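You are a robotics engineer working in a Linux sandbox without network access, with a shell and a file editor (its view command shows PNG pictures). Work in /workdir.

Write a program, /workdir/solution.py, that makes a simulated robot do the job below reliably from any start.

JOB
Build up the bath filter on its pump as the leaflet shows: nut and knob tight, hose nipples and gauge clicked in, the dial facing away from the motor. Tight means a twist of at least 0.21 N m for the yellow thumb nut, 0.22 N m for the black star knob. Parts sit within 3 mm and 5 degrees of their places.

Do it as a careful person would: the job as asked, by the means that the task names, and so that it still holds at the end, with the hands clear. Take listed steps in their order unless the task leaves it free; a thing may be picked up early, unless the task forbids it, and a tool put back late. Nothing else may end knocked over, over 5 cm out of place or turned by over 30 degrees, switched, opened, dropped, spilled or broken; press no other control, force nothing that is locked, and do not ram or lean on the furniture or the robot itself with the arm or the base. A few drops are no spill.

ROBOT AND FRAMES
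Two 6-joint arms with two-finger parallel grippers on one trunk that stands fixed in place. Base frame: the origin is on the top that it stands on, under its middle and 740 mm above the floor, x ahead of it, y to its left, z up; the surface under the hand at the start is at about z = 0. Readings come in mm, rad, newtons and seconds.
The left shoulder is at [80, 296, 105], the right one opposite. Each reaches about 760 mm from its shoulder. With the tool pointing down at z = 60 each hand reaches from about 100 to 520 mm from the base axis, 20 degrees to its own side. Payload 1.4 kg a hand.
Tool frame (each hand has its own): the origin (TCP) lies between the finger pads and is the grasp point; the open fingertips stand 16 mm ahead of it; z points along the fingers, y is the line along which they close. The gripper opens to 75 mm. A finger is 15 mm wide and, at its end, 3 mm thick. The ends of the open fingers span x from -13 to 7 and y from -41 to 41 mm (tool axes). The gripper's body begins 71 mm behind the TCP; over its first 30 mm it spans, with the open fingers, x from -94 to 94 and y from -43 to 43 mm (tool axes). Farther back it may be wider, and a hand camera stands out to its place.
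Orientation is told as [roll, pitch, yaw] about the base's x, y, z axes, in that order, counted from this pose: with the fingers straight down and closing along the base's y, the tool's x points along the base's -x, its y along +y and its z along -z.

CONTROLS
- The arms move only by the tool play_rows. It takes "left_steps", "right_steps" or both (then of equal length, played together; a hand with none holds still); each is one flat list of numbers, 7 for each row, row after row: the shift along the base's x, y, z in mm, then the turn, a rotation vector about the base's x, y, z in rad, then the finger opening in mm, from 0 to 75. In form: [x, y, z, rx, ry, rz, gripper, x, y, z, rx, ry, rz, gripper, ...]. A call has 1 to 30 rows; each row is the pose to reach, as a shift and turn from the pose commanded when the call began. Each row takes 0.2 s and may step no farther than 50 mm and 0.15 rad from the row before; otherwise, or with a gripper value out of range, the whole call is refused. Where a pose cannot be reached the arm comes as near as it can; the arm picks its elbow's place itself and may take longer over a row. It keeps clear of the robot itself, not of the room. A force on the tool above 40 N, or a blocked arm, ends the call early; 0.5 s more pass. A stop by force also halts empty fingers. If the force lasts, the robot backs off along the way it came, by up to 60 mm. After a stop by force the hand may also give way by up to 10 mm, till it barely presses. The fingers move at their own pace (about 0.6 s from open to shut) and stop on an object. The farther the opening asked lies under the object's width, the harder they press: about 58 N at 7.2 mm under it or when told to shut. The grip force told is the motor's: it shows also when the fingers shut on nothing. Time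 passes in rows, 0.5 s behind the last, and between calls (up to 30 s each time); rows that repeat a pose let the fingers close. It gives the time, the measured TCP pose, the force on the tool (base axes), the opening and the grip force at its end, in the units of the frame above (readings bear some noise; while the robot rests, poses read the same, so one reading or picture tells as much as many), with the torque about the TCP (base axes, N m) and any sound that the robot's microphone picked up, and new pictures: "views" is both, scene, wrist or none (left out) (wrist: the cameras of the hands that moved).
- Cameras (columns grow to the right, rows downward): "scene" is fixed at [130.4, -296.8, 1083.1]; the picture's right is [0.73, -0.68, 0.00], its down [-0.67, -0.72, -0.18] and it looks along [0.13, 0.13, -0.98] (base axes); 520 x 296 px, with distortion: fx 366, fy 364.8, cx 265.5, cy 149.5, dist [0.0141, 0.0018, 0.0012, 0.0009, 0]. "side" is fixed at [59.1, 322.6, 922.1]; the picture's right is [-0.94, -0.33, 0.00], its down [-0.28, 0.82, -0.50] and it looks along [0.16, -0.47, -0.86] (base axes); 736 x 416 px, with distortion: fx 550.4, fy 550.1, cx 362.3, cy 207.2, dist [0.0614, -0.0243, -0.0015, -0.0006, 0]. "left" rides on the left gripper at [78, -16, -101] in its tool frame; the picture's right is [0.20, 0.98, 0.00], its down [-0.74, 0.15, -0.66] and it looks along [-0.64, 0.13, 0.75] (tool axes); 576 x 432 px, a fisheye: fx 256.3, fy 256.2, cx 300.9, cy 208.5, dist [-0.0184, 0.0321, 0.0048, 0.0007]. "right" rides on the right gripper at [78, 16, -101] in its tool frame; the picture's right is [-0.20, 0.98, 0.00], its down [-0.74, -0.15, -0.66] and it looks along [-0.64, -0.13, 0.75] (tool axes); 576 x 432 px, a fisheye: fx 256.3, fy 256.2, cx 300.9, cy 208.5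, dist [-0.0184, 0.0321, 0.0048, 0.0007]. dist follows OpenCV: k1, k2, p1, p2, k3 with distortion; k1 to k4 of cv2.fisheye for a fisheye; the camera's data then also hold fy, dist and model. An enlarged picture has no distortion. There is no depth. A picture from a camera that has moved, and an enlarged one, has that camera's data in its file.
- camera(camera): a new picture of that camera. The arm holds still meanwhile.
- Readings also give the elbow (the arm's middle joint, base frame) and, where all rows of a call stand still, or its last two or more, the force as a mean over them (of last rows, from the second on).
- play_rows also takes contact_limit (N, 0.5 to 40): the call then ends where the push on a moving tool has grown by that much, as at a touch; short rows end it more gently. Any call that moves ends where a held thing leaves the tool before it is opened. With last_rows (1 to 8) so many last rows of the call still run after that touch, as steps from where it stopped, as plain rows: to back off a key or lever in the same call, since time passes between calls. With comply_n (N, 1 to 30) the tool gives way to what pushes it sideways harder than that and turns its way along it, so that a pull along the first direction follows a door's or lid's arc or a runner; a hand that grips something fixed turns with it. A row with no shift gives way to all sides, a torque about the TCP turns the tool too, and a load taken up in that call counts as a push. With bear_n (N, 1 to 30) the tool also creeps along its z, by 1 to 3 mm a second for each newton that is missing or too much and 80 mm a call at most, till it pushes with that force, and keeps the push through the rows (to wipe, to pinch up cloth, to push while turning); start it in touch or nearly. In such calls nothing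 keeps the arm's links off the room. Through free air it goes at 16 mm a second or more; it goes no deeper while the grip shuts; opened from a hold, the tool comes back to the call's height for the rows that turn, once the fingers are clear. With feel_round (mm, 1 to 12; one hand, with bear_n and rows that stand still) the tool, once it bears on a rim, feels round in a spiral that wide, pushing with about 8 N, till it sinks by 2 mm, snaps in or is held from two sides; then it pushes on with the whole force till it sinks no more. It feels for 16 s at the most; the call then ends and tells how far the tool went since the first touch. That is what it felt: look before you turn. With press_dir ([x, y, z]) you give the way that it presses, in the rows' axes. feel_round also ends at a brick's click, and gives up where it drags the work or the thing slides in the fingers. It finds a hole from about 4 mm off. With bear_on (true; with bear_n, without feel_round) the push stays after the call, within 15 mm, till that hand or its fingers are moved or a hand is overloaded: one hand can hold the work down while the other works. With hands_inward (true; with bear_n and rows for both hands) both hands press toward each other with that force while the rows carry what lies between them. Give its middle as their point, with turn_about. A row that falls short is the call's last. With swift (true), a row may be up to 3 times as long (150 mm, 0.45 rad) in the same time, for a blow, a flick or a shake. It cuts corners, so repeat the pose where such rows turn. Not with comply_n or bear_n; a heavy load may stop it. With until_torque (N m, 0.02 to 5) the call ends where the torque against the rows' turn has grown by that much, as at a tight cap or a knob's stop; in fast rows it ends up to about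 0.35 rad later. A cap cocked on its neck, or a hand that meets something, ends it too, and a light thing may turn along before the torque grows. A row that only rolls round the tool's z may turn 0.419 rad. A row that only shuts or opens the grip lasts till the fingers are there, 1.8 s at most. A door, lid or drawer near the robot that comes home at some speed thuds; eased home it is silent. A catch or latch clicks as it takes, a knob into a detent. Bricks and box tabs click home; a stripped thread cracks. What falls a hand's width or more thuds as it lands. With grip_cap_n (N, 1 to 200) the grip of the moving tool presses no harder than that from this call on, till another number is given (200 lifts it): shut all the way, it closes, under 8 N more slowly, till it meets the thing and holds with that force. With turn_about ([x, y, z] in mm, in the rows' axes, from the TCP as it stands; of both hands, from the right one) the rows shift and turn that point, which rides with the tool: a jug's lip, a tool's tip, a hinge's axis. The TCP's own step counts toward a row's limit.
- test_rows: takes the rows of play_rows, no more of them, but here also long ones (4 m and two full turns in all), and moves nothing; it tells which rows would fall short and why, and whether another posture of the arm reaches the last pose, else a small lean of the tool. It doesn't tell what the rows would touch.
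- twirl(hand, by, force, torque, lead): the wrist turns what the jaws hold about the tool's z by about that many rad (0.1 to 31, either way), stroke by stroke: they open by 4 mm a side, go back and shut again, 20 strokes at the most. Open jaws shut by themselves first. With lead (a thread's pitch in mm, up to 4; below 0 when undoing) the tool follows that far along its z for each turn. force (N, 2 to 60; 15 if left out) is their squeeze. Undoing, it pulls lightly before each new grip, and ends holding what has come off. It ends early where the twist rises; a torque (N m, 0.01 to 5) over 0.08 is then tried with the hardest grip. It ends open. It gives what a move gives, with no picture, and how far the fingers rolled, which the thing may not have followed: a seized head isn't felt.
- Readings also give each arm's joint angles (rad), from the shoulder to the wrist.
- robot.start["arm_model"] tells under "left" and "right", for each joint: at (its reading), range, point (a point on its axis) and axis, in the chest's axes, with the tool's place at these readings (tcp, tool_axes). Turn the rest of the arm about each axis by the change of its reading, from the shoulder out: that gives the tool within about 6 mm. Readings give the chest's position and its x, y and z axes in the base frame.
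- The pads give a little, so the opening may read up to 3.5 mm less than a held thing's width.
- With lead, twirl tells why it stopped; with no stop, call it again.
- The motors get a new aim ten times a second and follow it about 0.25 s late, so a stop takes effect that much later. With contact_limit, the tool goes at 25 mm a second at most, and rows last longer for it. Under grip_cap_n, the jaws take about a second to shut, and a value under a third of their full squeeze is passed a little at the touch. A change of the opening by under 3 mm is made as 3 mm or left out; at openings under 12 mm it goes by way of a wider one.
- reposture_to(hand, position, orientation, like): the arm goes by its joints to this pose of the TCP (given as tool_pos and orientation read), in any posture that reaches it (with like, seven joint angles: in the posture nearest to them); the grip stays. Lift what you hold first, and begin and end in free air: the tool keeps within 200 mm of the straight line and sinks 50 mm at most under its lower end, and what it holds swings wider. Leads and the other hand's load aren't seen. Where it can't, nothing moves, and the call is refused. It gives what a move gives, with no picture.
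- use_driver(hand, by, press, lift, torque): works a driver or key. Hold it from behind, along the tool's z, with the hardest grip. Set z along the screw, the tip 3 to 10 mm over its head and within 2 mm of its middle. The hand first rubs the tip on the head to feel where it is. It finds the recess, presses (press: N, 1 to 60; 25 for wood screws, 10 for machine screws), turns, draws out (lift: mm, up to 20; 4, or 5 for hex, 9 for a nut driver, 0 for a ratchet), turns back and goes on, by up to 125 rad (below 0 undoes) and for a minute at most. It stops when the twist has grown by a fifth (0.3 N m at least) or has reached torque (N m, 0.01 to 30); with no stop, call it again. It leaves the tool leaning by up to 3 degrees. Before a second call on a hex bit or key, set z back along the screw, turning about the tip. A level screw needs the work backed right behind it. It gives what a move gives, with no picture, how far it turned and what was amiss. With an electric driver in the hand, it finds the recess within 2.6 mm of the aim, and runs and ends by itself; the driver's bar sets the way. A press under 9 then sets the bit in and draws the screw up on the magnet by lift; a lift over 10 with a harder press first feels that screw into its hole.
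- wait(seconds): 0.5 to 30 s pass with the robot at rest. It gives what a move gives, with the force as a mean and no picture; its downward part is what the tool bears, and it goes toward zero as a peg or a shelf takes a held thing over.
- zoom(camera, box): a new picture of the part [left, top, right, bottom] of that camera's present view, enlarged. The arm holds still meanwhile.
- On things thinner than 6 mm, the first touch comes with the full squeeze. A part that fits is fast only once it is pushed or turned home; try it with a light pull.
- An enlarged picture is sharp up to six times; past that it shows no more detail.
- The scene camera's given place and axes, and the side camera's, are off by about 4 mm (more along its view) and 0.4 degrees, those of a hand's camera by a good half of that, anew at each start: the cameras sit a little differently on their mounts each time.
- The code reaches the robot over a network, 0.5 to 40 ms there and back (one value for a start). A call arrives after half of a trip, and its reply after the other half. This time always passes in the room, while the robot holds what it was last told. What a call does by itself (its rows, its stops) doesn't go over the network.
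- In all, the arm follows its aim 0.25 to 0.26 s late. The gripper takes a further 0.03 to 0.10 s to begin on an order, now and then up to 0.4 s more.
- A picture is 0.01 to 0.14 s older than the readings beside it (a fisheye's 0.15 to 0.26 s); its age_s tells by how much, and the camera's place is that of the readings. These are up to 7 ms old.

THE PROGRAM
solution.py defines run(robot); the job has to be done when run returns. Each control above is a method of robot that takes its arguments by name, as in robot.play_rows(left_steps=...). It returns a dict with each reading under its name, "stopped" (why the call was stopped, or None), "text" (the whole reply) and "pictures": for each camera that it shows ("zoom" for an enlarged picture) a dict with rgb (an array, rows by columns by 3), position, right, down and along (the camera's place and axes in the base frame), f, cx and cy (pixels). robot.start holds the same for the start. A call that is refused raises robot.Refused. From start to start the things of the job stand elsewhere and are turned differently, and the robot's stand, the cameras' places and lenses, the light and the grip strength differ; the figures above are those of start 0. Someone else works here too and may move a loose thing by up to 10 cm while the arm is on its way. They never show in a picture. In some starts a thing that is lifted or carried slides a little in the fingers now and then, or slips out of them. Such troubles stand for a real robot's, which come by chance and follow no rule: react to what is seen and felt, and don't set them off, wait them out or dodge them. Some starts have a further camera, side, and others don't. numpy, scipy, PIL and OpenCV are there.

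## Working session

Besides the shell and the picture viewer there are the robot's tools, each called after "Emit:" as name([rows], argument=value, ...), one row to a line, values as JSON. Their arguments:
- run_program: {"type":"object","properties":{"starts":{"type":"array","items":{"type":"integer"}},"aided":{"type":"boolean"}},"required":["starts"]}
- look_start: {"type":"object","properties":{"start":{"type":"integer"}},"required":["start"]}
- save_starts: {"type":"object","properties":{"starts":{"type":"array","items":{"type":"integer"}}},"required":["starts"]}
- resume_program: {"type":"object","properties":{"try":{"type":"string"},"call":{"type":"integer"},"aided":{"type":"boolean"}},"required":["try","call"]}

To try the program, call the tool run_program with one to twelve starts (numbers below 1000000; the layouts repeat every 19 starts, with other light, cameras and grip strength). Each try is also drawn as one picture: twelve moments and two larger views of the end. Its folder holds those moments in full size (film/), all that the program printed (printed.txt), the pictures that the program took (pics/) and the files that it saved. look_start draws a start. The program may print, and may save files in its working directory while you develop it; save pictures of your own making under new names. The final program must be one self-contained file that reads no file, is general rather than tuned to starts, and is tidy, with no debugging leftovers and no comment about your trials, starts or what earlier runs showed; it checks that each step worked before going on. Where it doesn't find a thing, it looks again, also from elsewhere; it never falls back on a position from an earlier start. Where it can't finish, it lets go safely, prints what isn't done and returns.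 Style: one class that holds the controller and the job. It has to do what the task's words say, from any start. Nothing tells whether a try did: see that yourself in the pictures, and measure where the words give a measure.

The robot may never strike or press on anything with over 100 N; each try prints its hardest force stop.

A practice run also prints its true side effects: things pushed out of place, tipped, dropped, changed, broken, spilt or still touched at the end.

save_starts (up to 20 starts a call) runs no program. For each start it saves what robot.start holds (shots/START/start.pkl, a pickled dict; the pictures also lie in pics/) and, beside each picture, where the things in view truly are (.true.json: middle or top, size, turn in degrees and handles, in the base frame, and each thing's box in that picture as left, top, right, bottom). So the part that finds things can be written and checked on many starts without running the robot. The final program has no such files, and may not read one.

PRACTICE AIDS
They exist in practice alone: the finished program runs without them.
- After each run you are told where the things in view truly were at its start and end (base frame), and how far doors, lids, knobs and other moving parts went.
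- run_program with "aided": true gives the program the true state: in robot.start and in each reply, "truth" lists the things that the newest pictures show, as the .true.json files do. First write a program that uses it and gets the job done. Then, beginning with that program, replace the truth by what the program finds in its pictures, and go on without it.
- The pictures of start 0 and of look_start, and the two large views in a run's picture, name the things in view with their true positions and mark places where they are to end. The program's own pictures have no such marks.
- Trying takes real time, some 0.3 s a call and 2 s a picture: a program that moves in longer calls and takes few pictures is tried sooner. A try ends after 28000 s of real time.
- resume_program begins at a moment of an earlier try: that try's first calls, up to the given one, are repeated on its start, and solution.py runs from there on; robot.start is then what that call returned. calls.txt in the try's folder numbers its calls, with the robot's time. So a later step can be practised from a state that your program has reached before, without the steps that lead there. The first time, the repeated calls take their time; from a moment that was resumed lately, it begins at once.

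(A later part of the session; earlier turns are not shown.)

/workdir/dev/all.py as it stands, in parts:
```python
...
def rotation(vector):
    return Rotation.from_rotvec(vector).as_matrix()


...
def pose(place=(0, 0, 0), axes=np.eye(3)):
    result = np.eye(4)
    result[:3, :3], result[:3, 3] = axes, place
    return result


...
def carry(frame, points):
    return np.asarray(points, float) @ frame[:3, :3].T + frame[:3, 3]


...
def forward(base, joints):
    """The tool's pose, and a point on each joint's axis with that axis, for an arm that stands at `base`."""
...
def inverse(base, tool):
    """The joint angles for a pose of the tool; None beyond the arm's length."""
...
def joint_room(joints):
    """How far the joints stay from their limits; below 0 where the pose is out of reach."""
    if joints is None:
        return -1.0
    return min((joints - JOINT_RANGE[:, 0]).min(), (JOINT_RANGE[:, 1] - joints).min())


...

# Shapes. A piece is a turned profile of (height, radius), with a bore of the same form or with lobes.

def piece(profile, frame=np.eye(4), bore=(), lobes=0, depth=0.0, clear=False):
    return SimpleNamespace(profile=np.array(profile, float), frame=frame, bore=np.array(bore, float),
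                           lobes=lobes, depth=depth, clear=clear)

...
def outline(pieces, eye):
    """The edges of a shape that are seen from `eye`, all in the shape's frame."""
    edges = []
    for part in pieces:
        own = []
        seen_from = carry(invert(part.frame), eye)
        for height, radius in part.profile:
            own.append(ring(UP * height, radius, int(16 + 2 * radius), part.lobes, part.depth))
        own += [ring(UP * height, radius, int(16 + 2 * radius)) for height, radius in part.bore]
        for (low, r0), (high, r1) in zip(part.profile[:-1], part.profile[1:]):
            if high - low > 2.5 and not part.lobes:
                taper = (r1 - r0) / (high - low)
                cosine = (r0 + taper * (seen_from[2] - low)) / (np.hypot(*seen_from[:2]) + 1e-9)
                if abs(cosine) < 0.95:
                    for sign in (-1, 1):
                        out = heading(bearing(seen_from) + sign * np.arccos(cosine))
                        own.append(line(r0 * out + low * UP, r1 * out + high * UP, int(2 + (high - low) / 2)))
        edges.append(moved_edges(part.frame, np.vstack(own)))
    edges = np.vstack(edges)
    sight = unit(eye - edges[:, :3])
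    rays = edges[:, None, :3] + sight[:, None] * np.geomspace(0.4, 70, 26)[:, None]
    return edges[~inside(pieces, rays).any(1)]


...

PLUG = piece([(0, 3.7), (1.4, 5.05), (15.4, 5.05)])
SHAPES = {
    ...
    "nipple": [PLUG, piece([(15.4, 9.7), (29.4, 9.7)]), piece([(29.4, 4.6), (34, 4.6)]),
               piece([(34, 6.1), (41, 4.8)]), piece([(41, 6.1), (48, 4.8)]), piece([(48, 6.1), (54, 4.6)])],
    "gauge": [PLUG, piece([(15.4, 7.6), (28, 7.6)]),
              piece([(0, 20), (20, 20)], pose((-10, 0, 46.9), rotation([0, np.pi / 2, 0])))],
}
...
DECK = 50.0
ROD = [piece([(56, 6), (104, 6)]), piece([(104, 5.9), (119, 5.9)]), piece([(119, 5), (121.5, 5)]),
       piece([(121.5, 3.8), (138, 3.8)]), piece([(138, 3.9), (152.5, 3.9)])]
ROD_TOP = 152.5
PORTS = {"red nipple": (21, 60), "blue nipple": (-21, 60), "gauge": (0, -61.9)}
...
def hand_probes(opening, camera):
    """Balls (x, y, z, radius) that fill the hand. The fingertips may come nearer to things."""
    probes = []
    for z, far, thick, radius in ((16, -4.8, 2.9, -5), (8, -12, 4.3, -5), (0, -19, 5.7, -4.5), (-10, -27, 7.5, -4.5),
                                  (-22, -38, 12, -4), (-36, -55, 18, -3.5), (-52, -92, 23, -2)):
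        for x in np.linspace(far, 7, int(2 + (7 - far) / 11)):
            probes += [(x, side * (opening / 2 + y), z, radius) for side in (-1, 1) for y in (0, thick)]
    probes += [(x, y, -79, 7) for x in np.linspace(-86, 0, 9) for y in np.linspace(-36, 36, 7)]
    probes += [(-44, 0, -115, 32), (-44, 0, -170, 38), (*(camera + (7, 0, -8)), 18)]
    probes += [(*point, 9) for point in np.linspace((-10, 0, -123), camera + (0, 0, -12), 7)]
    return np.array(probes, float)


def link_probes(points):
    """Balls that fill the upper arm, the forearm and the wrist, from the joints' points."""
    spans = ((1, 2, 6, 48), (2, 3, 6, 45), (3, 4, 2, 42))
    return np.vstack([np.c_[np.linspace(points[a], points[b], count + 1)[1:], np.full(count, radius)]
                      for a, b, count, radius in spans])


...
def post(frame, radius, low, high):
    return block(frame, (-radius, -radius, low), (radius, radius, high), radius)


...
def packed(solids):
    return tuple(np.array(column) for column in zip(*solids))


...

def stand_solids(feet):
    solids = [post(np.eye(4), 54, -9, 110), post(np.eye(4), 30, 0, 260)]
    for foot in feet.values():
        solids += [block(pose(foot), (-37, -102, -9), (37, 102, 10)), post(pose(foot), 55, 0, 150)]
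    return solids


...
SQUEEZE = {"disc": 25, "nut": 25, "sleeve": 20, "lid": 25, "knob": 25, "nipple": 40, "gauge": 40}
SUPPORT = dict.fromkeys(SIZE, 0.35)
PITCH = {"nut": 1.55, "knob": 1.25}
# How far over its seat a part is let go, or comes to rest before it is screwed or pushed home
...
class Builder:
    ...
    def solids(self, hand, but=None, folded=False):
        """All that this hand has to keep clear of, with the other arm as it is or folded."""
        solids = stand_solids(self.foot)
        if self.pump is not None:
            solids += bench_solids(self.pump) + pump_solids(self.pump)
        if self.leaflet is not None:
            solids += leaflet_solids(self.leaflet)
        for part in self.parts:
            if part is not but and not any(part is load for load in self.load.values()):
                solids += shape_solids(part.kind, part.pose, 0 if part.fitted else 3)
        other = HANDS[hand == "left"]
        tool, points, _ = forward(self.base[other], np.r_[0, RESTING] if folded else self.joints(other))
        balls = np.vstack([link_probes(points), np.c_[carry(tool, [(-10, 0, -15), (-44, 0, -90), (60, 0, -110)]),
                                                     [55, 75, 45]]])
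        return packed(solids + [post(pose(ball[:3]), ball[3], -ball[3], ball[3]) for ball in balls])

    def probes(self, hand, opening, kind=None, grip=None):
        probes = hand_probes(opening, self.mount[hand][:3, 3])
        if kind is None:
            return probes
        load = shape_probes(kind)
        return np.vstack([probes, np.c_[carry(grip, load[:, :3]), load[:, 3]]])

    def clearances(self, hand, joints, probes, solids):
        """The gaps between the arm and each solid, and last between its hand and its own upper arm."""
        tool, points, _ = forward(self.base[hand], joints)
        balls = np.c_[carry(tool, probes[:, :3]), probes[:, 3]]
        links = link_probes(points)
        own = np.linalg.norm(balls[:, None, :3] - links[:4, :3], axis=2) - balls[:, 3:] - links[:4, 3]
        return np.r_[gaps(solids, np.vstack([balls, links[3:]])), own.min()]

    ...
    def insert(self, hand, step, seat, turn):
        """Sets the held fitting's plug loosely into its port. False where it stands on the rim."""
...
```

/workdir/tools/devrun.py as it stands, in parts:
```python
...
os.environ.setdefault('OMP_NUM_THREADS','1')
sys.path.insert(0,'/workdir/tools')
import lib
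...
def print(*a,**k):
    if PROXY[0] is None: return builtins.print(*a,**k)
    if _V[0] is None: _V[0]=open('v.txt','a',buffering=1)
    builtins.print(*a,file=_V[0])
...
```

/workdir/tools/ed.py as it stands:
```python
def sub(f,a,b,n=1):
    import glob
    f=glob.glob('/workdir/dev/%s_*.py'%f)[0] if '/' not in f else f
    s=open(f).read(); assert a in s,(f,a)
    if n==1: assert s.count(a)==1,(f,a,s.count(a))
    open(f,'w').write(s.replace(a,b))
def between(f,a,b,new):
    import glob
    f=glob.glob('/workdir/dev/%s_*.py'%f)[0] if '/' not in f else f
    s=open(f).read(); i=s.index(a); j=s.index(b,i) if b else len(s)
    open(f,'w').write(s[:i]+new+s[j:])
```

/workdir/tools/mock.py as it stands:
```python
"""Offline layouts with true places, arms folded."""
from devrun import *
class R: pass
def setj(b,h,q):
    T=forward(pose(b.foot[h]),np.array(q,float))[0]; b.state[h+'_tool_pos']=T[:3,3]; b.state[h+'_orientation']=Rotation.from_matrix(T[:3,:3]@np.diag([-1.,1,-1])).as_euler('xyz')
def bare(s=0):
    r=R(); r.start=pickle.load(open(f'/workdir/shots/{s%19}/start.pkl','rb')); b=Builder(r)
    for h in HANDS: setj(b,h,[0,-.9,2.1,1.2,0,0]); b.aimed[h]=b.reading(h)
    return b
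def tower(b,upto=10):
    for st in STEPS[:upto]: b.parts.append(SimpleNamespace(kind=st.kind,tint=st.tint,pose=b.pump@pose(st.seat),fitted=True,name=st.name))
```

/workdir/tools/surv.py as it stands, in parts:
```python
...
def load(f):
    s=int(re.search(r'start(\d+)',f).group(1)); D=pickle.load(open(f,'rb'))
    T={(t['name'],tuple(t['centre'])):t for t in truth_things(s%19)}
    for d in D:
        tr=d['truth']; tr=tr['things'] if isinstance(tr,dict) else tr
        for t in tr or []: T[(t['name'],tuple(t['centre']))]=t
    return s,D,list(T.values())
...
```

```bash
cd /workdir; cat > /tmp/e1.py <<'E'
import sys; sys.path.insert(0,'/workdir/tools')
from ed import *
sub('p2','''# Shapes. A piece is a turned profile of (height, radius), with a bore of the same form or with lobes.

def piece(profile, frame=np.eye(4), bore=(), lobes=0, depth=0.0, clear=False):
    return SimpleNamespace(profile=np.array(profile, float), frame=frame, bore=np.array(bore, float),
                           lobes=lobes, depth=depth, clear=clear)''','''# Shapes. A piece is a turned profile of (height, radius), with a bore or rings of the same form, or with lobes.

def piece(profile, frame=np.eye(4), bore=(), rings=(), lobes=0, depth=0.0, clear=False):
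    return SimpleNamespace(profile=np.array(profile, float), frame=frame, bore=np.array(bore, float),
                           rings=[*bore, *rings], lobes=lobes, depth=depth, clear=clear)''')
sub('p2','for height, radius in part.bore]','for height, radius in part.rings]')
sub('p3','''PLUG = piece(''','''DIAL = 46.5
PLUG = piece(''')
sub('p3','''piece([(34, 6.1), (41, 4.8)]), piece([(41, 6.1), (48, 4.8)]), piece([(48, 6.1), (54, 4.6)])],''','''piece([(34, 6.1), (41, 4.8)]), piece([(41, 6.1), (48, 4.8)]),
               piece([(48, 6.1), (54, 4.6)], rings=[(54, 3.3)])],''')
sub('p3','''piece([(0, 20), (20, 20)], pose((-10, 0, 46.9), rotation([0, np.pi / 2, 0])))],''','''piece([(-9.8, 20), (9.8, 20)], pose(DIAL * UP, rotation([0, np.pi / 2, 0])), rings=[(9.8, 18)])],''')
between('p3','ROD = [piece','ROD_TOP =','')
sub('p3','probes += [(x, y, -79, 7)','probes += [(x, y, -73, 7)')
sub('p4','46.9','DIAL',0); sub('p4b','46.9','DIAL')
sub('p4','SUPPORT = dict.fromkeys(SIZE, 0.35)\n','''# The share of its edges that a sound fit finds in a picture; with less than FAIR times that, a thing isn't there
SUPPORT = {"disc": 0.75, "nut": 0.68, "sleeve": 0.5, "lid": 0.8, "knob": 0.7, "nipple": 0.6, "gauge": 0.64, "pump": 0.88}
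FAIR = 0.7
''')
# stand: pole and wider berth
sub('p3','''def stand_solids(feet):
    solids = [post(np.eye(4), 54, -9, 110), post(np.eye(4), 30, 0, 260)]''','''def stand_solids(feet, mast=260):
    solids = [post(np.eye(4), 54, -9, 110), post(np.eye(4), 30, 0, mast)]''')
sub('p5','''        solids = stand_solids(self.foot)
        if self.pump''','''        solids = stand_solids(self.foot, 1000)
        if self.pump''')
E
python3 /tmp/e1.py; python3 - <<'E'
import pickle,numpy as np
d=pickle.load(open('/workdir/tools/body.pkl','rb')); print(type(d),len(d)); print(d[0] if isinstance(d,list) else list(d)[:3])
E
```

```text
<class 'tuple'> 3
[[('left', array([[-9.61642205e-01, -2.47617832e-01,  1.18024058e-01,
         3.30084569e+01],
       [-2.45773695e-01,  9.68857786e-01,  3.01642425e-02,
         5.63703226e+01],
       [-1.21817731e-01,  0.00000000e+00, -9.92552487e-01,
         6.71041700e+01],
       [ 0.00000000e+00,  0.00000000e+00,  0.00000000e+00,
         1.00000000e+00]]), 75.0, 'edge', 27.0), ('right', array([[ 2.81905929e-01,  9.59195016e-01,  2.17708210e-02,
         1.81057416e+02],
       [ 9.56347404e-01, -2.82745329e-01,  7.38560846e-02,
        -3.47262325e+02],
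       [ 7.69979862e-02,  0.00000000e+00, -9.97031248e-01,
         6.08627201e+01],
       [ 0.00000000e+00,  0.00000000e+00,  0.00000000e+00,
         1.00000000e+00]]), 30.0, 'edge', 24.0), ('right', array([[ -0.71339985,  -0.63113364,   0.30451764,  73.11065767],
       [ -0.58046367,   0.77567412,   0.24777328, -74.02315371],
       [ -0.3925845 ,   0.        ,  -0.91971594,  33.78704435],
       [  0.        ,   0.        ,   0.        ,   1.        ]]), 58.0, 'edge', 60.0), ('left', array([[ -0.63157167,   0.72909268,   0.26370645, 118.88683394],
       [  0.67279983,   0.68441498,  -0.28092085, -23.3921468 ],
       [ -0.38530198,   0.        ,  -0.92279054,  60.        ],
       [  0.        ,   0.        ,   0.        ,   1.        ]]), 58.0, 'free', 0), ('left', array([[-9.46263706e-01, -3.23385720e-01, -2.58371276e-03,
         2.13370308e+02],
       [-3.23384514e-01,  9.46267233e-01, -8.82980811e-04,
         2.96130584e+02],
       [ 2.73042611e-03,  0.00000000e+00, -9.99996272e-01,
         2.90034521e+01],
       [ 0.00000000e+00,  0.00000000e+00,  0.00000000e+00,
         1.00000000e+00]]), 58.0, 'free', 0), ('left', array([[-3.00203018e-01, -9.53875312e-01,  1.91700085e-04,
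         1.90007556e+02],
       [-9.53875118e-01,  3.00203079e-01,  6.09114266e-04,
         2.92585710e+02],
       [-6.38568017e-04,  0.00000000e+00, -9.99999796e-01,
         4.72935854e+01],
       [ 0.00000000e+00,  0.00000000e+00,  0.00000000e+00,
         1.00000000e+00]]), 30.0, 'edge', 18.0), ('left', array([[-3.15214050e-02,  9.99474053e-01,  7.61696615e-03,
         6.31867967e+01],
       [ 9.71512207e-01,  3.24286470e-02, -2.34760335e-01,
        -8.45394851e+01],
       [-2.34883872e-01,  0.00000000e+00, -9.72023439e-01,
         1.80000000e+01],
       [ 0.00000000e+00,  0.00000000e+00,  0.00000000e+00,
         1.00000000e+00]]), 30.0, 'free', 0), ('left', array([[-7.09991853e-01,  4.13894707e-01,  5.69739185e-01,
         2.68699830e+02],
       [ 3.22809928e-01,  9.10324761e-01, -2.59041656e-01,
         2.68004180e+02],
       [-6.25863658e-01,  0.00000000e+00, -7.79932485e-01,
         5.00655095e+01],
       [ 0.00000000e+00,  0.00000000e+00,  0.00000000e+00,
         1.00000000e+00]]), 58.0, 'edge', 89.0), ('left', array([[-7.19653009e-04,  9.99999730e-01,  1.46605638e-04,
         1.44742038e+02],
       [ 9.79873713e-01,  7.34434249e-04, -1.99617050e-01,
         1.70093328e+02],
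       [-1.99617104e-01,  0.00000000e+00, -9.79873977e-01,
         3.90826393e+01],
       [ 0.00000000e+00,  0.00000000e+00,  0.00000000e+00,
         1.00000000e+00]]), 30.0, 'edge', 78.0), ('right', array([[-9.32918185e-01, -3.48656120e-01,  9.00142768e-02,
         9.51046279e+01],
       [-3.47044423e-01,  9.37250719e-01,  3.34852008e-02,
        -1.38050230e+02],
       [-9.60407658e-02,  0.00000000e+00, -9.95377401e-01,
         3.57558871e+01],
       [ 0.00000000e+00,  0.00000000e+00,  0.00000000e+00,
         1.00000000e+00]]), 58.0, 'free', 0), ('left', array([[ 3.61803806e-01,  9.32005279e-01, -2.15445302e-02,
         2.60389619e+01],
       [ 9.30357256e-01, -3.62444700e-01, -5.54004953e-02,
         1.10384990e+02],
       [-5.94422548e-02,  0.00000000e+00, -9.98231746e-01,
         7.81551010e+01],
       [ 0.00000000e+00,  0.00000000e+00,  0.00000000e+00,
         1.00000000e+00]]), 58.0, 'edge', 69.0), ('right', array([[-9.88749396e-01, -1.09106875e-01, -1.02324589e-01,
         2.10609564e+02],
       [-1.08527262e-01,  9.94030025e-01, -1.12313671e-02,
        -4.16317556e+02],
       [ 1.02939133e-01,  0.00000000e+00, -9.94687657e-01,
         1.72204290e+01],
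       [ 0.00000000e+00,  0.00000000e+00,  0.00000000e+00,
         1.00000000e+00]]), 58.0, 'free', 0), ('right', array([[ -0.78989052,  -0.48336782,   0.37739703, 103.13928312],
       [ -0.43614358,   0.87541736,   0.20838241,  20.20350491],
       [ -0.43110526,   0.        ,  -0.90230164, 161.05093104],
       [  0.        ,   0.        ,   0.        ,   1.        ]]), 30.0, 'edge', 42.0), ('right', array([[ 4.53747611e-02, -9.98682620e-01,  2.39615354e-02,
         1.25296538e+02],
       [-8.83109231e-01, -5.13130015e-02, -4.66352937e-01,
        -8.64867964e+01],
       [ 4.66968111e-01,  0.00000000e+00, -8.84274156e-01,
         1.93155870e+01],
       [ 0.00000000e+00,  0.00000000e+00,  0.00000000e+00,
         1.00000000e+00]]), 58.0, 'edge', 5.0), ('right', array([[  0.58647305,  -0.75757034,  -0.28659473,  39.32456978],
       [ -0.68064677,  -0.65275354,   0.33261508, -48.00318808],
       [ -0.43905504,   0.        ,  -0.89846016, 150.        ],
       [  0.        ,   0.        ,   0.        ,   1.        ]]), 75.0, 'free', 0), ('left', array([[-2.29860712e-03, -9.99997323e-01, -2.64456744e-04,
         1.87354425e+02],
       [-9.93443977e-01,  2.31377010e-03, -1.14296592e-01,
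         3.17635355e+02],
       [ 1.14296898e-01,  0.00000000e+00, -9.93446636e-01,
         6.22695166e+01],
       [ 0.00000000e+00,  0.00000000e+00,  0.00000000e+00,
         1.00000000e+00]]), 30.0, 'edge', 27.0), ('right', array([[-7.46366518e-01, -6.65250059e-01,  1.94776498e-02,
         1.20048659e+02],
       [-6.65023646e-01,  7.46620626e-01,  1.73548751e-02,
        -4.28453371e+02],
       [-2.60877468e-02,  0.00000000e+00, -9.99659657e-01,
         6.56294513e+01],
       [ 0.00000000e+00,  0.00000000e+00,  0.00000000e+00,
         1.00000000e+00]]), 75.0, 'edge', 39.0), ('right', array([[-6.02986436e-01,  6.55280097e-01,  4.54989398e-01,
        -2.26444467e+01],
       [ 5.23076964e-01,  7.55385990e-01, -3.94692913e-01,
        -4.50169974e+02],
       [-6.02327028e-01,  0.00000000e+00, -7.98249430e-01,
         1.73538981e+01],
       [ 0.00000000e+00,  0.00000000e+00,  0.00000000e+00,
         1.00000000e+00]]), 58.0, 'free', 0), ('left', array([[ 1.16413257e-01, -9.88213339e-01, -9.94100092e-02,
         1.53959272e+02],
       [-7.51495295e-01, -1.53082972e-01,  6.41732363e-01,
         4.04173184e+02],
       [-6.49386460e-01,  0.00000000e+00, -7.60458562e-01,
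         6.66090139e+01],
       [ 0.00000000e+00,  0.00000000e+00,  0.00000000e+00,
         1.00000000e+00]]), 30.0, 'edge', 52.0), ('left', array([[-8.49818315e-01, -5.13036741e-01,  1.20839289e-01,
         3.17164866e+01],
       [-5.07927492e-01,  8.58366648e-01,  7.22243754e-02,
         4.50605206e+02],
       [-1.40778174e-01,  0.00000000e+00, -9.90041164e-01,
         5.65233504e+01],
       [ 0.00000000e+00,  0.00000000e+00,  0.00000000e+00,
         1.00000000e+00]]), 30.0, 'edge', 64.0), ('left', array([[-5.68034357e-01, -8.07692705e-01,  1.58017291e-01,
         1.36148458e+02],
       [-7.78145091e-01,  5.89603676e-01,  2.16466447e-01,
         4.74321554e+02],
       [-2.68005946e-01,  0.00000000e+00, -9.63417258e-01,
         4.06024504e+01],
       [ 0.00000000e+00,  0.00000000e+00,  0.00000000e+00,
         1.00000000e+00]]), 75.0, 'edge', 4.0), ('left', array([[ 8.25957606e-01, -4.44301754e-01,  3.46972600e-01,
         1.41546763e+02],
       [-4.09625799e-01, -8.95877197e-01, -1.72077753e-01,
         4.23458817e+02],
       [ 3.87299287e-01,  0.00000000e+00, -9.21954046e-01,
         5.58755269e+01],
       [ 0.00000000e+00,  0.00000000e+00,  0.00000000e+00,
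         1.00000000e+00]]), 58.0, 'edge', 30.0), ('right', array([[-7.61624732e-01,  6.08574388e-01,  2.22631945e-01,
         1.57210313e+02],
       [ 5.84130004e-01,  7.93496827e-01, -1.70748130e-01,
        -2.07302059e+02],
       [-2.80570680e-01,  0.00000000e+00, -9.59833367e-01,
         6.19528958e+01],
       [ 0.00000000e+00,  0.00000000e+00,  0.00000000e+00,
         1.00000000e+00]]), 30.0, 'edge', 14.0), ('right', array([[  -0.83271301,   -0.45157825,    0.32041557,   52.90206934],
       [  -0.4214546 ,    0.89223152,    0.16216946, -154.15557384],
       [  -0.35911707,    0.        ,   -0.93329252,   77.12755445],
       [   0.        ,    0.        ,    0.        ,    1.        ]]), 30.0, 'edge', 69.0), ('right', array([[-2.45369476e-01,  9.60992590e-01,  1.27620773e-01,
         1.38844694e+02],
       [ 8.52568027e-01,  2.76574116e-01, -4.43434908e-01,
        -4.84060897e+02],
       [-4.61434263e-01,  0.00000000e+00, -8.87174403e-01,
         3.64164142e+01],
       [ 0.00000000e+00,  0.00000000e+00,  0.00000000e+00,
         1.00000000e+00]]), 30.0, 'edge', 21.0), ('left', array([[ -0.58767576,  -0.63926792,   0.49595739, 197.31189425],
       [ -0.4885436 ,   0.76898409,   0.41229676, 300.08928535],
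       [ -0.64495143,   0.        ,  -0.76422356,  37.76333002],
       [  0.        ,   0.        ,   0.        ,   1.        ]]), 30.0, 'edge', 59.0), ('right', array([[ 3.79594525e-01, -9.15376283e-01, -1.34142673e-01,
         9.67737758e+01],
       [-8.63070942e-01, -4.02599379e-01,  3.04995555e-01,
         1.54663685e+02],
       [-3.33191454e-01,  0.00000000e+00, -9.42859191e-01,
         1.80000000e+01],
       [ 0.00000000e+00,  0.00000000e+00,  0.00000000e+00,
         1.00000000e+00]]), 30.0, 'free', 0), ('right', array([[-9.50515002e-02,  9.94551608e-01, -4.28055112e-02,
         1.49152580e+02],
       [ 9.06837515e-01,  1.04245381e-01,  4.08385384e-01,
        -3.53316126e+02],
       [ 4.10622617e-01,  0.00000000e+00, -9.11805388e-01,
         4.83705777e+01],
       [ 0.00000000e+00,  0.00000000e+00,  0.00000000e+00,
         1.00000000e+00]]), 30.0, 'edge', 19.0), ('left', array([[-9.28774540e-01, -2.41202817e-01, -2.81423266e-01,
         2.48181718e+02],
       [-2.30838608e-01,  9.70474730e-01, -6.99452365e-02,
         3.72989370e+02],
       [ 2.89985156e-01,  0.00000000e+00, -9.57031143e-01,
         2.10929021e+01],
       [ 0.00000000e+00,  0.00000000e+00,  0.00000000e+00,
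         1.00000000e+00]]), 75.0, 'free', 0), ('left', array([[-6.44832798e-01, -7.51754861e-01,  1.38040905e-01,
         1.05653561e+02],
       [-7.35099829e-01,  6.59442665e-01,  1.57364585e-01,
         4.60908963e+02],
       [-2.09329654e-01,  0.00000000e+00, -9.77845129e-01,
         5.51238755e+01],
       [ 0.00000000e+00,  0.00000000e+00,  0.00000000e+00,
         1.00000000e+00]]), 75.0, 'edge', 9.0), ('right', array([[-4.86295979e-01,  8.48800130e-01,  2.07495929e-01,
         2.38312512e+02],
       [ 7.80702240e-01,  5.28713854e-01, -3.33115105e-01,
        -3.07832388e+02],
       [-3.92454117e-01,  0.00000000e+00, -9.19771584e-01,
         2.95023486e+01],
       [ 0.00000000e+00,  0.00000000e+00,  0.00000000e+00,
         1.00000000e+00]]), 75.0, 'free', 0), ('right', array([[ -0.85009042,  -0.40879617,  -0.33201201, 117.63063073],
       [ -0.38078448,   0.91262571,  -0.1487195 ,  -0.57135751],
       [  0.36379866,   0.        ,  -0.93147761,  18.        ],
       [  0.        ,   0.        ,   0.        ,   1.        ]]), 58.0, 'free', 0), ('right', array([[ 6.75104708e-01,  7.16248805e-01, -1.76695451e-01,
        -4.22812279e+01],
       [ 6.92908795e-01, -6.97845004e-01, -1.81355322e-01,
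        -4.60887141e+02],
       [-2.53201571e-01,  0.00000000e+00, -9.67413544e-01,
         1.81550960e+01],
       [ 0.00000000e+00,  0.00000000e+00,  0.00000000e+00,
         1.00000000e+00]]), 30.0, 'free', 0), ('left', array([[-6.94002801e-01,  7.19708137e-01, -1.95015230e-02,
         2.06885352e+02],
       [ 7.19424159e-01,  6.94276744e-01,  2.02158648e-02,
         3.58108879e+02],
       [ 2.80889763e-02,  0.00000000e+00, -9.99605427e-01,
         2.19402140e+01],
       [ 0.00000000e+00,  0.00000000e+00,  0.00000000e+00,
         1.00000000e+00]]), 75.0, 'free', 0), ('left', array([[ -0.52442114,  -0.80439073,  -0.27917383, 197.02623434],
       [ -0.71004722,   0.59410063,  -0.37799125, 241.20307655],
       [  0.46991001,   0.        ,  -0.88271433,  46.4335617 ],
       [  0.        ,   0.        ,   0.        ,   1.        ]]), 75.0, 'free', 0), ('left', array([[-5.05874997e-01, -8.17130305e-01,  2.76384790e-01,
         9.17733088e+01],
       [-7.17084981e-01,  5.76453003e-01,  3.91779358e-01,
         4.92076474e+02],
       [-4.79457628e-01,  0.00000000e+00, -8.77565030e-01,
         5.80853726e+01],
       [ 0.00000000e+00,  0.00000000e+00,  0.00000000e+00,
         1.00000000e+00]]), 58.0, 'edge', 46.0), ('left', array([[ 8.89534731e-01, -3.90903616e-02,  4.55192164e-01,
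         6.21632515e+01],
       [-3.47988318e-02, -9.99235680e-01, -1.78072367e-02,
         4.71935517e+02],
       [ 4.55540343e-01,  0.00000000e+00, -8.90215140e-01,
         2.93235070e+01],
       [ 0.00000000e+00,  0.00000000e+00,  0.00000000e+00,
         1.00000000e+00]]), 30.0, 'free', 0), ('right', array([[-5.02394880e-01, -8.58603984e-01,  1.01973447e-01,
         1.30332001e+02],
       [-8.41445680e-01,  5.12639444e-01,  1.70792179e-01,
        -1.52903335e+02],
       [-1.98918457e-01,  0.00000000e+00, -9.80016045e-01,
         6.22318028e+01],
       [ 0.00000000e+00,  0.00000000e+00,  0.00000000e+00,
         1.00000000e+00]]), 30.0, 'edge', 73.0), ('left', array([[ 9.29953452e-01, -1.26335142e-01, -3.45291194e-01,
         7.47805955e+01],
       [-1.18434746e-01, -9.91987617e-01,  4.39747547e-02,
         4.53360954e+02],
       [-3.48080146e-01,  0.00000000e+00, -9.37464779e-01,
         6.06556982e+01],
       [ 0.00000000e+00,  0.00000000e+00,  0.00000000e+00,
         1.00000000e+00]]), 75.0, 'edge', 65.0), ('right', array([[-7.06694575e-01,  6.85844239e-01,  1.73782787e-01,
         1.63700061e+02],
       [ 6.66002739e-01,  7.27748363e-01, -1.63776286e-01,
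        -4.38682290e+02],
       [-2.38795161e-01,  0.00000000e+00, -9.71069962e-01,
         7.65323685e+01],
       [ 0.00000000e+00,  0.00000000e+00,  0.00000000e+00,
         1.00000000e+00]]), 30.0, 'edge', 87.0), ('left', array([[-5.40223284e-01,  8.18143066e-01, -1.96979002e-01,
         2.22206849e+02],
       [ 7.68641083e-01,  5.75014716e-01,  2.80265879e-01,
         3.83951942e+02],
       [ 3.42563410e-01,  0.00000000e+00, -9.39494710e-01,
         4.91488291e+01],
       [ 0.00000000e+00,  0.00000000e+00,  0.00000000e+00,
         1.00000000e+00]]), 75.0, 'free', 0), ('right', array([[-3.18278769e-01,  9.35170408e-01, -1.55418576e-01,
         2.02092313e+02],
       [ 8.40334460e-01,  3.54198121e-01,  4.10343378e-01,
        -1.85788046e+02],
       [ 4.38789951e-01,  0.00000000e+00, -8.98589661e-01,
         5.06694074e+01],
       [ 0.00000000e+00,  0.00000000e+00,  0.00000000e+00,
         1.00000000e+00]]), 58.0, 'free', 0), ('right', array([[ 3.15208945e-01,  9.47504786e-01,  5.36470103e-02,
< truncated lines 265-4852 >
...1, -7.46149718e-01,  2.63551106e-01,
         4.91129743e+02],
       [-3.95854219e-01,  0.00000000e+00, -9.18313366e-01,
         4.19589000e+01],
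       [ 0.00000000e+00,  0.00000000e+00,  0.00000000e+00,
         1.00000000e+00]]), 30.0, 'free', 0), ('left', array([[-8.07457976e-01,  6.21727324e-02,  5.86639726e-01,
         1.18328030e+02],
       [ 5.02991772e-02,  9.98065404e-01, -3.65436920e-02,
         8.60580291e+01],
       [-5.87776837e-01,  0.00000000e+00, -8.09023109e-01,
         6.00000000e+01],
       [ 0.00000000e+00,  0.00000000e+00,  0.00000000e+00,
         1.00000000e+00]]), 30.0, 'free', 0), ('left', array([[-9.88929058e-01,  9.55772672e-02,  1.13509052e-01,
         1.10637057e+02],
       [ 9.49538341e-02,  9.95422014e-01, -1.08987794e-02,
         4.13733898e+02],
       [-1.14031085e-01,  0.00000000e+00, -9.93477182e-01,
         7.16414987e+01],
       [ 0.00000000e+00,  0.00000000e+00,  0.00000000e+00,
         1.00000000e+00]]), 75.0, 'edge', 53.0), ('left', array([[ 6.01103896e-01,  7.97422330e-01,  5.28368507e-02,
         9.38686314e+01],
       [ 7.94359483e-01, -6.03421600e-01,  6.98239583e-02,
         1.55668581e+02],
       [ 8.75620805e-02,  0.00000000e+00, -9.96159065e-01,
         5.29655039e+01],
       [ 0.00000000e+00,  0.00000000e+00,  0.00000000e+00,
         1.00000000e+00]]), 30.0, 'free', 0), ('right', array([[  0.80912345,  -0.27029927,  -0.52178304,  44.2254913 ],
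       [ -0.22716125,  -0.96277635,   0.14649049, -13.45000121],
       [ -0.54195664,   0.        ,  -0.84040645,  62.63117406],
       [  0.        ,   0.        ,   0.        ,   1.        ]]), 30.0, 'edge', 10.0), ('left', array([[-4.95905997e-01,  8.63573345e-01,  9.12048257e-02,
         2.38231847e+02],
       [ 8.49328560e-01,  5.04223242e-01, -1.56204732e-01,
         2.34403285e+02],
       [-1.80881836e-01,  0.00000000e+00, -9.83504836e-01,
         4.46997800e+01],
       [ 0.00000000e+00,  0.00000000e+00,  0.00000000e+00,
         1.00000000e+00]]), 75.0, 'free', 0), ('right', array([[-6.12706522e-01,  7.56134458e-01,  2.29894320e-01,
         7.46715766e+01],
       [ 7.07941598e-01,  6.54416290e-01, -2.65627582e-01,
        -4.70142235e+02],
       [-3.51296756e-01,  0.00000000e+00, -9.36264166e-01,
         2.04330536e+01],
       [ 0.00000000e+00,  0.00000000e+00,  0.00000000e+00,
         1.00000000e+00]]), 75.0, 'free', 0), ('right', array([[-6.03403243e-02, -9.98097910e-01, -1.26336078e-02,
         8.92210763e+01],
       [-9.76915118e-01,  6.16487047e-02, -2.04539213e-01,
         4.50338415e+01],
       [ 2.04929006e-01,  0.00000000e+00, -9.78776840e-01,
         1.80000000e+01],
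       [ 0.00000000e+00,  0.00000000e+00,  0.00000000e+00,
         1.00000000e+00]]), 30.0, 'free', 0), ('left', array([[-0.61159919,  0.77746932,  0.14658748, 66.58209719],
       [ 0.75605634,  0.62892086, -0.18121082, 78.49260782],
       [-0.23307778,  0.        , -0.9724581 , 22.99923071],
       [ 0.        ,  0.        ,  0.        ,  1.        ]]), 30.0, 'edge', 19.0), ('right', array([[-9.81889231e-01,  1.73733788e-01, -7.55652642e-02,
         1.83844423e+02],
       [ 1.73221576e-01,  9.84792654e-01,  1.33309682e-02,
        -3.85329626e+02],
       [ 7.67321566e-02,  0.00000000e+00, -9.97051742e-01,
         4.04414096e+01],
       [ 0.00000000e+00,  0.00000000e+00,  0.00000000e+00,
         1.00000000e+00]]), 75.0, 'edge', 80.0), ('right', array([[-7.98105432e-01,  5.69354060e-01,  1.97138718e-01,
         9.52772560e+01],
       [ 5.52741461e-01,  8.22092424e-01, -1.36531765e-01,
        -4.63207993e+02],
       [-2.39801161e-01,  0.00000000e+00, -9.70822024e-01,
         4.29612429e+01],
       [ 0.00000000e+00,  0.00000000e+00,  0.00000000e+00,
         1.00000000e+00]]), 58.0, 'free', 0), ('right', array([[-3.54738603e-01, -9.30878155e-01,  8.73291721e-02,
         1.04168881e+02],
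       [-9.03891275e-01,  3.65329797e-01,  2.22518993e-01,
         7.78847501e+01],
       [-2.39042018e-01,  0.00000000e+00, -9.71009224e-01,
         1.80000000e+01],
       [ 0.00000000e+00,  0.00000000e+00,  0.00000000e+00,
         1.00000000e+00]]), 58.0, 'free', 0), ('right', array([[  0.38683627,  -0.91088748,  -0.14367218, 120.06172695],
       [ -0.85389605,  -0.41265481,   0.31713962, -54.28188571],
       [ -0.34816553,   0.        ,  -0.93743307,  18.        ],
       [  0.        ,   0.        ,   0.        ,   1.        ]]), 58.0, 'free', 0), ('left', array([[-3.28438571e-01, -9.18303751e-01,  2.21012048e-01,
         8.38553946e+01],
       [-7.61869814e-01,  3.95876522e-01,  5.12675498e-01,
         5.12470239e+02],
       [-5.58285314e-01,  0.00000000e+00, -8.29649027e-01,
         6.20046403e+01],
       [ 0.00000000e+00,  0.00000000e+00,  0.00000000e+00,
         1.00000000e+00]]), 30.0, 'edge', 35.0), ('right', array([[-8.93771293e-01,  1.35087061e-01,  4.27696577e-01,
         2.22297381e+02],
       [ 1.21853882e-01,  9.90833733e-01, -5.83107654e-02,
        -4.01528348e+02],
       [-4.31653226e-01,  0.00000000e+00, -9.02039629e-01,
         6.37858543e+01],
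       [ 0.00000000e+00,  0.00000000e+00,  0.00000000e+00,
         1.00000000e+00]]), 30.0, 'edge', 87.0), ('left', array([[-8.99360497e-01,  4.22165269e-01, -1.13697771e-01,
         1.48702132e+02],
       [ 4.18831613e-01,  9.06518883e-01,  5.29489799e-02,
         3.74148784e+02],
       [ 1.25422397e-01,  0.00000000e+00, -9.92103433e-01,
         2.87339545e+01],
       [ 0.00000000e+00,  0.00000000e+00,  0.00000000e+00,
         1.00000000e+00]]), 30.0, 'free', 0), ('right', array([[-9.09642475e-01, -2.30027206e-01,  3.45887340e-01,
         1.59541938e+02],
       [-2.15008133e-01,  9.73184199e-01,  8.17558472e-02,
         1.41586958e+01],
       [-3.55418163e-01,  0.00000000e+00, -9.34707403e-01,
         3.74706880e+01],
       [ 0.00000000e+00,  0.00000000e+00,  0.00000000e+00,
         1.00000000e+00]]), 30.0, 'edge', 74.0), ('right', array([[ 6.89893047e-01,  6.75222255e-01, -2.61002854e-01,
         1.13806574e+02],
       [ 6.31537536e-01, -7.37614334e-01, -2.38925584e-01,
        -4.44678937e+02],
       [-3.53847317e-01,  0.00000000e+00, -9.35303200e-01,
         4.29588272e+01],
       [ 0.00000000e+00,  0.00000000e+00,  0.00000000e+00,
         1.00000000e+00]]), 75.0, 'edge', 51.0), ('right', array([[-1.73571352e-01,  9.84820429e-01,  1.30666458e-03,
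         1.78588872e+02],
       [ 9.84792525e-01,  1.73576271e-01, -7.41362844e-03,
        -3.39690623e+02],
       [-7.52789871e-03,  0.00000000e+00, -9.99971665e-01,
         4.13872482e+01],
       [ 0.00000000e+00,  0.00000000e+00,  0.00000000e+00,
         1.00000000e+00]]), 30.0, 'edge', 21.0), ('right', array([[ 2.31202560e-01, -9.71505675e-01, -5.21737524e-02,
         1.90698531e+02],
       [-9.47675766e-01, -2.37016295e-01,  2.13854901e-01,
        -2.62398612e+02],
       [-2.20127280e-01,  0.00000000e+00, -9.75471158e-01,
         5.07909722e+01],
       [ 0.00000000e+00,  0.00000000e+00,  0.00000000e+00,
         1.00000000e+00]]), 58.0, 'edge', 20.0), ('right', array([[ 2.89789305e-01, -9.57056529e-01,  8.05969734e-03,
         1.02051398e+02],
       [-9.56686592e-01, -2.89901363e-01, -2.66076223e-02,
         9.99721340e+01],
       [ 2.78015159e-02,  0.00000000e+00, -9.99613463e-01,
         1.80000000e+01],
       [ 0.00000000e+00,  0.00000000e+00,  0.00000000e+00,
         1.00000000e+00]]), 30.0, 'free', 0), ('right', array([[ 5.23150048e-01, -8.50129251e-01, -5.99523463e-02,
         1.49863979e+02],
       [-8.44601319e-01, -5.26574075e-01,  9.67902631e-02,
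        -1.98348113e+02],
       [-1.13853585e-01,  0.00000000e+00, -9.93497540e-01,
         4.85973587e+01],
       [ 0.00000000e+00,  0.00000000e+00,  0.00000000e+00,
         1.00000000e+00]]), 30.0, 'edge', 52.0), ('left', array([[-7.44760993e-01, -6.22550967e-02,  6.64421076e-01,
         1.14020494e+02],
       [-4.64552783e-02,  9.98060270e-01,  4.14439885e-02,
        -1.42047897e+02],
       [-6.65712378e-01,  0.00000000e+00, -7.46208436e-01,
         3.32608095e+01],
       [ 0.00000000e+00,  0.00000000e+00,  0.00000000e+00,
         1.00000000e+00]]), 58.0, 'edge', 58.0), ('left', array([[-3.11296995e-01,  9.49699738e-01,  3.41260782e-02,
         2.02582925e+02],
       [ 9.44044040e-01,  3.13161952e-01, -1.03491268e-01,
         2.92362455e+02],
       [-1.08972620e-01,  0.00000000e+00, -9.94044752e-01,
         2.97630057e+01],
       [ 0.00000000e+00,  0.00000000e+00,  0.00000000e+00,
         1.00000000e+00]]), 58.0, 'free', 0), ('left', array([[-7.11934183e-01, -6.96205239e-01, -9.19129151e-02,
         7.21123815e+01],
       [-6.90474736e-01,  7.17842786e-01, -8.91424337e-02,
         4.32636819e+02],
       [ 1.28040452e-01,  0.00000000e+00, -9.91768946e-01,
         2.93350449e+01],
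       [ 0.00000000e+00,  0.00000000e+00,  0.00000000e+00,
         1.00000000e+00]]), 75.0, 'edge', 22.0), ('left', array([[ 9.31959511e-01,  2.36870274e-01, -2.74488510e-01,
         1.57132028e+02],
       [ 2.27219891e-01, -9.71541287e-01, -6.69227026e-02,
         1.54455388e+02],
       [-2.82528919e-01,  0.00000000e+00, -9.59258781e-01,
         1.69808411e+01],
       [ 0.00000000e+00,  0.00000000e+00,  0.00000000e+00,
         1.00000000e+00]]), 75.0, 'free', 0), ('right', array([[ 8.18037630e-01, -5.67691009e-01,  9.24194488e-02,
         1.46240289e+02],
       [-5.64102377e-01, -8.23241713e-01, -6.37306022e-02,
        -1.30794472e+02],
       [ 1.12262835e-01,  0.00000000e+00, -9.93678548e-01,
         5.51863041e+01],
       [ 0.00000000e+00,  0.00000000e+00,  0.00000000e+00,
         1.00000000e+00]]), 30.0, 'free', 0), ('left', array([[ 2.29058091e-01, -9.73256736e-01, -1.74274973e-02,
         1.85449822e+02],
       [-9.70451976e-01, -2.29720105e-01,  7.38351965e-02,
         3.51892522e+02],
       [-7.58640488e-02,  0.00000000e+00, -9.97118171e-01,
         2.52183429e+01],
       [ 0.00000000e+00,  0.00000000e+00,  0.00000000e+00,
         1.00000000e+00]]), 30.0, 'edge', 29.0), ('right', array([[-9.10554177e-01, -3.57895846e-01,  2.06885605e-01,
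         2.49138539e+02],
       [-3.49000846e-01,  9.33761513e-01,  7.92959420e-02,
        -3.52305253e+02],
       [-2.21561504e-01,  0.00000000e+00, -9.75146399e-01,
         4.99029310e+01],
       [ 0.00000000e+00,  0.00000000e+00,  0.00000000e+00,
         1.00000000e+00]]), 30.0, 'free', 0), ('right', array([[ -0.58902121,  -0.79494661,  -0.14530622,  94.37823164],
       [ -0.77180867,   0.60667939,  -0.19039824, -22.81494682],
       [  0.23951073,   0.        ,  -0.97089372,  26.41975699],
       [  0.        ,   0.        ,   0.        ,   1.        ]]), 58.0, 'edge', 32.0), ('left', array([[ -0.70478718,   0.61258999,   0.3577828 , 182.39345992],
       [  0.54623622,   0.79040085,  -0.27729495,  45.3143319 ],
       [ -0.45265994,   0.        ,  -0.89168323,  18.        ],
       [  0.        ,   0.        ,   0.        ,   1.        ]]), 30.0, 'free', 0), ('left', array([[-7.56558834e-01,  6.36573961e-01, -1.49640648e-01,
         1.38900855e+02],
       [ 6.24475978e-01,  7.71215659e-01,  1.23515827e-01,
         2.09300284e+02],
       [ 1.94032171e-01,  0.00000000e+00, -9.80995167e-01,
         3.65605648e+01],
       [ 0.00000000e+00,  0.00000000e+00,  0.00000000e+00,
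         1.00000000e+00]]), 58.0, 'edge', 52.0), ('left', array([[ -0.29103302,   0.92284766,   0.25229346, 110.48061171],
       [  0.697309  ,   0.38516517,  -0.60448983,   6.4638829 ],
       [ -0.65502667,   0.        ,  -0.75560576,  26.68287439],
       [  0.        ,   0.        ,   0.        ,   1.        ]]), 30.0, 'edge', 33.0), ('right', array([[ 2.94863913e-01,  9.41314982e-01, -1.64260094e-01,
         2.04954227e+02],
       [ 8.22327793e-01, -3.37529414e-01, -4.58094854e-01,
        -3.44941445e+02],
       [-4.86654162e-01,  0.00000000e+00, -8.73594715e-01,
         3.76335185e+01],
       [ 0.00000000e+00,  0.00000000e+00,  0.00000000e+00,
         1.00000000e+00]]), 75.0, 'free', 0), ('right', array([[-7.46942919e-01,  6.47998268e-01,  1.48911117e-01,
         2.59968854e+02],
       [ 6.35492580e-01,  7.61641808e-01, -1.26692291e-01,
        -2.52413025e+02],
       [-1.95513317e-01,  0.00000000e+00, -9.80701047e-01,
         3.81770479e+01],
       [ 0.00000000e+00,  0.00000000e+00,  0.00000000e+00,
         1.00000000e+00]]), 75.0, 'free', 0), ('left', array([[-8.50798947e-01,  4.71919778e-01, -2.31155520e-01,
         1.66072611e+02],
       [ 4.55410565e-01,  8.81641493e-01,  1.23731542e-01,
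         2.16572122e+02],
       [ 2.62187660e-01,  0.00000000e+00, -9.65016907e-01,
         4.98169692e+01],
       [ 0.00000000e+00,  0.00000000e+00,  0.00000000e+00,
         1.00000000e+00]]), 30.0, 'free', 0), ('left', array([[-4.91049464e-01, -8.69816751e-01, -4.78460417e-02,
         1.09367043e+02],
       [-8.65716973e-01,  4.93374928e-01, -8.43522566e-02,
         4.31355190e+02],
       [ 9.69770432e-02,  0.00000000e+00, -9.95286619e-01,
         5.50181512e+01],
       [ 0.00000000e+00,  0.00000000e+00,  0.00000000e+00,
         1.00000000e+00]]), 75.0, 'edge', 57.0), ('left', array([[-5.78515377e-01,  7.94844417e-01, -1.83145601e-01,
         2.09721602e+02],
       [ 7.57777945e-01,  6.06813276e-01,  2.39896298e-01,
         2.89231243e+02],
       [ 3.01815415e-01,  0.00000000e+00, -9.53366380e-01,
         3.55139244e+01],
       [ 0.00000000e+00,  0.00000000e+00,  0.00000000e+00,
         1.00000000e+00]]), 30.0, 'free', 0), ('right', array([[  -0.85987435,   -0.28100304,    0.42620816,   32.37736073],
       [  -0.25177199,    0.95970688,    0.12479413, -100.3211621 ],
       [  -0.44410243,    0.        ,   -0.89597602,   37.47068803],
       [   0.        ,    0.        ,    0.        ,    1.        ]]), 75.0, 'edge', 74.0), ('right', array([[-3.50676594e-01,  9.25393686e-01,  1.43779178e-01,
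         4.26414896e+01],
       [ 8.56220751e-01,  3.79007290e-01, -3.51054839e-01,
        -4.81949981e+02],
       [-3.79357288e-01,  0.00000000e+00, -9.25250262e-01,
         4.52201900e+01],
       [ 0.00000000e+00,  0.00000000e+00,  0.00000000e+00,
         1.00000000e+00]]), 30.0, 'edge', 34.0)], {'left': array([ 60., 300.,   0.]), 'right': array([  60., -300.,    0.])}, {'left': array([[ 2.03916794e-01, -7.37836035e-01, -6.43440694e-01,
         7.84296857e+01],
       [ 9.78985021e-01,  1.52004798e-01,  1.35951721e-01,
        -1.55444755e+01],
       [-2.50400609e-03, -6.57641640e-01,  7.53326757e-01,
        -1.00395686e+02],
       [ 0.00000000e+00,  0.00000000e+00,  0.00000000e+00,
         1.00000000e+00]]), 'right': array([[-2.00315896e-01, -7.38096005e-01, -6.44273101e-01,
         7.68330288e+01],
       [ 9.79728603e-01, -1.52471498e-01, -1.29939631e-01,
         1.57449537e+01],
       [-2.32536300e-03, -6.57241759e-01,  7.53676232e-01,
        -9.96768384e+01],
       [ 0.00000000e+00,  0.00000000e+00,  0.00000000e+00,
         1.00000000e+00]])}]
```

```bash
cd /workdir; export OMP_NUM_THREADS=1 OPENBLAS_NUM_THREADS=1; cat > /tmp/b1.py <<'E'
import sys; sys.path.insert(0,'/workdir/tools')
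from mock import *
S,foot,mount=pickle.load(open('/workdir/tools/body.pkl','rb'))
b=bare(0); b.foot=foot; b.base={h:pose(foot[h]) for h in HANDS}; b.mount=mount
R={'edge':[],'free':[]}
for h,T,w,lab,sh in S:
    q=inverse(b.base[h],T)
    if q is None or joint_room(q)<0.02: continue
    sol=packed(stand_solids(foot,1000)); pr=b.probes(h,w)
    c=b.clearances(h,q,pr,sol)
    tool,points,_=forward(b.base[h],q); links=link_probes(points)
    ball=np.linalg.norm(links[:4,:3]-carry(tool,(-31,0,-64)),axis=1).min()-66-48
    k=2+2*HANDS.index(h)
    R[lab].append((c[:2].min(),c[k],c[k+1],c[-1],ball))
for lab in R:
    A=np.array(R[lab]); print(lab,len(A))
    for name,m in (('now',A[:,:4].min(1)),('ball',A.min(1)),('plate10',(A-(0,10,0,0,0)).min(1)),('plate10 post10',(A-(0,10,10,0,0)).min(1)),('plate20 post10',(A-(0,20,10,0,0)).min(1)),('plate10 post20',(A-(0,10,20,0,0)).min(1))):
        print('  ',name,np.percentile(m,[5,10,25,50,75,90,95]),'share >5.5: %.2f, >15: %.2f'%((m>5.5).mean(),(m>15).mean()))
E
python3 /tmp/b1.py
```

```text
edge 422
   now [-21.06 -14.38  -4.66   8.3   23.91  33.7   40.04] share >5.5: 0.56, >15: 0.39
   ball [-21.06 -14.38  -4.66   8.3   23.24  31.86  37.33] share >5.5: 0.56, >15: 0.39
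   plate10 [-21.06 -14.38  -4.66   8.04  18.63  28.43  32.72] share >5.5: 0.56, >15: 0.33
   plate10 post10 [-21.4  -16.6   -9.47   0.65  15.57  24.68  30.24] share >5.5: 0.41, >15: 0.26
   plate20 post10 [-21.4  -16.6   -9.69   0.35   9.87  21.78  25.05] share >5.5: 0.35, >15: 0.20
   plate10 post20 [-26.41 -22.79 -15.13  -6.33   9.85  19.6   27.03] share >5.5: 0.33, >15: 0.16
free 382
   now [-16.01  -3.51  17.21  37.05  57.95  71.48  77.47] share >5.5: 0.84, >15: 0.78
   ball [-16.01  -3.51  17.21  37.    55.08  70.64  75.98] share >5.5: 0.84, >15: 0.78
   plate10 [-16.01  -3.51  16.15  32.98  52.34  66.66  75.37] share >5.5: 0.84, >15: 0.76
   plate10 post10 [-18.67  -6.86  10.79  29.89  50.06  63.35  68.61] share >5.5: 0.81, >15: 0.71
   plate20 post10 [-18.67  -7.38  10.02  27.84  47.09  61.68  68.46] share >5.5: 0.80, >15: 0.70
   plate10 post20 [-21.38 -12.76   6.15  24.88  45.37  56.21  59.53] share >5.5: 0.76, >15: 0.64
```

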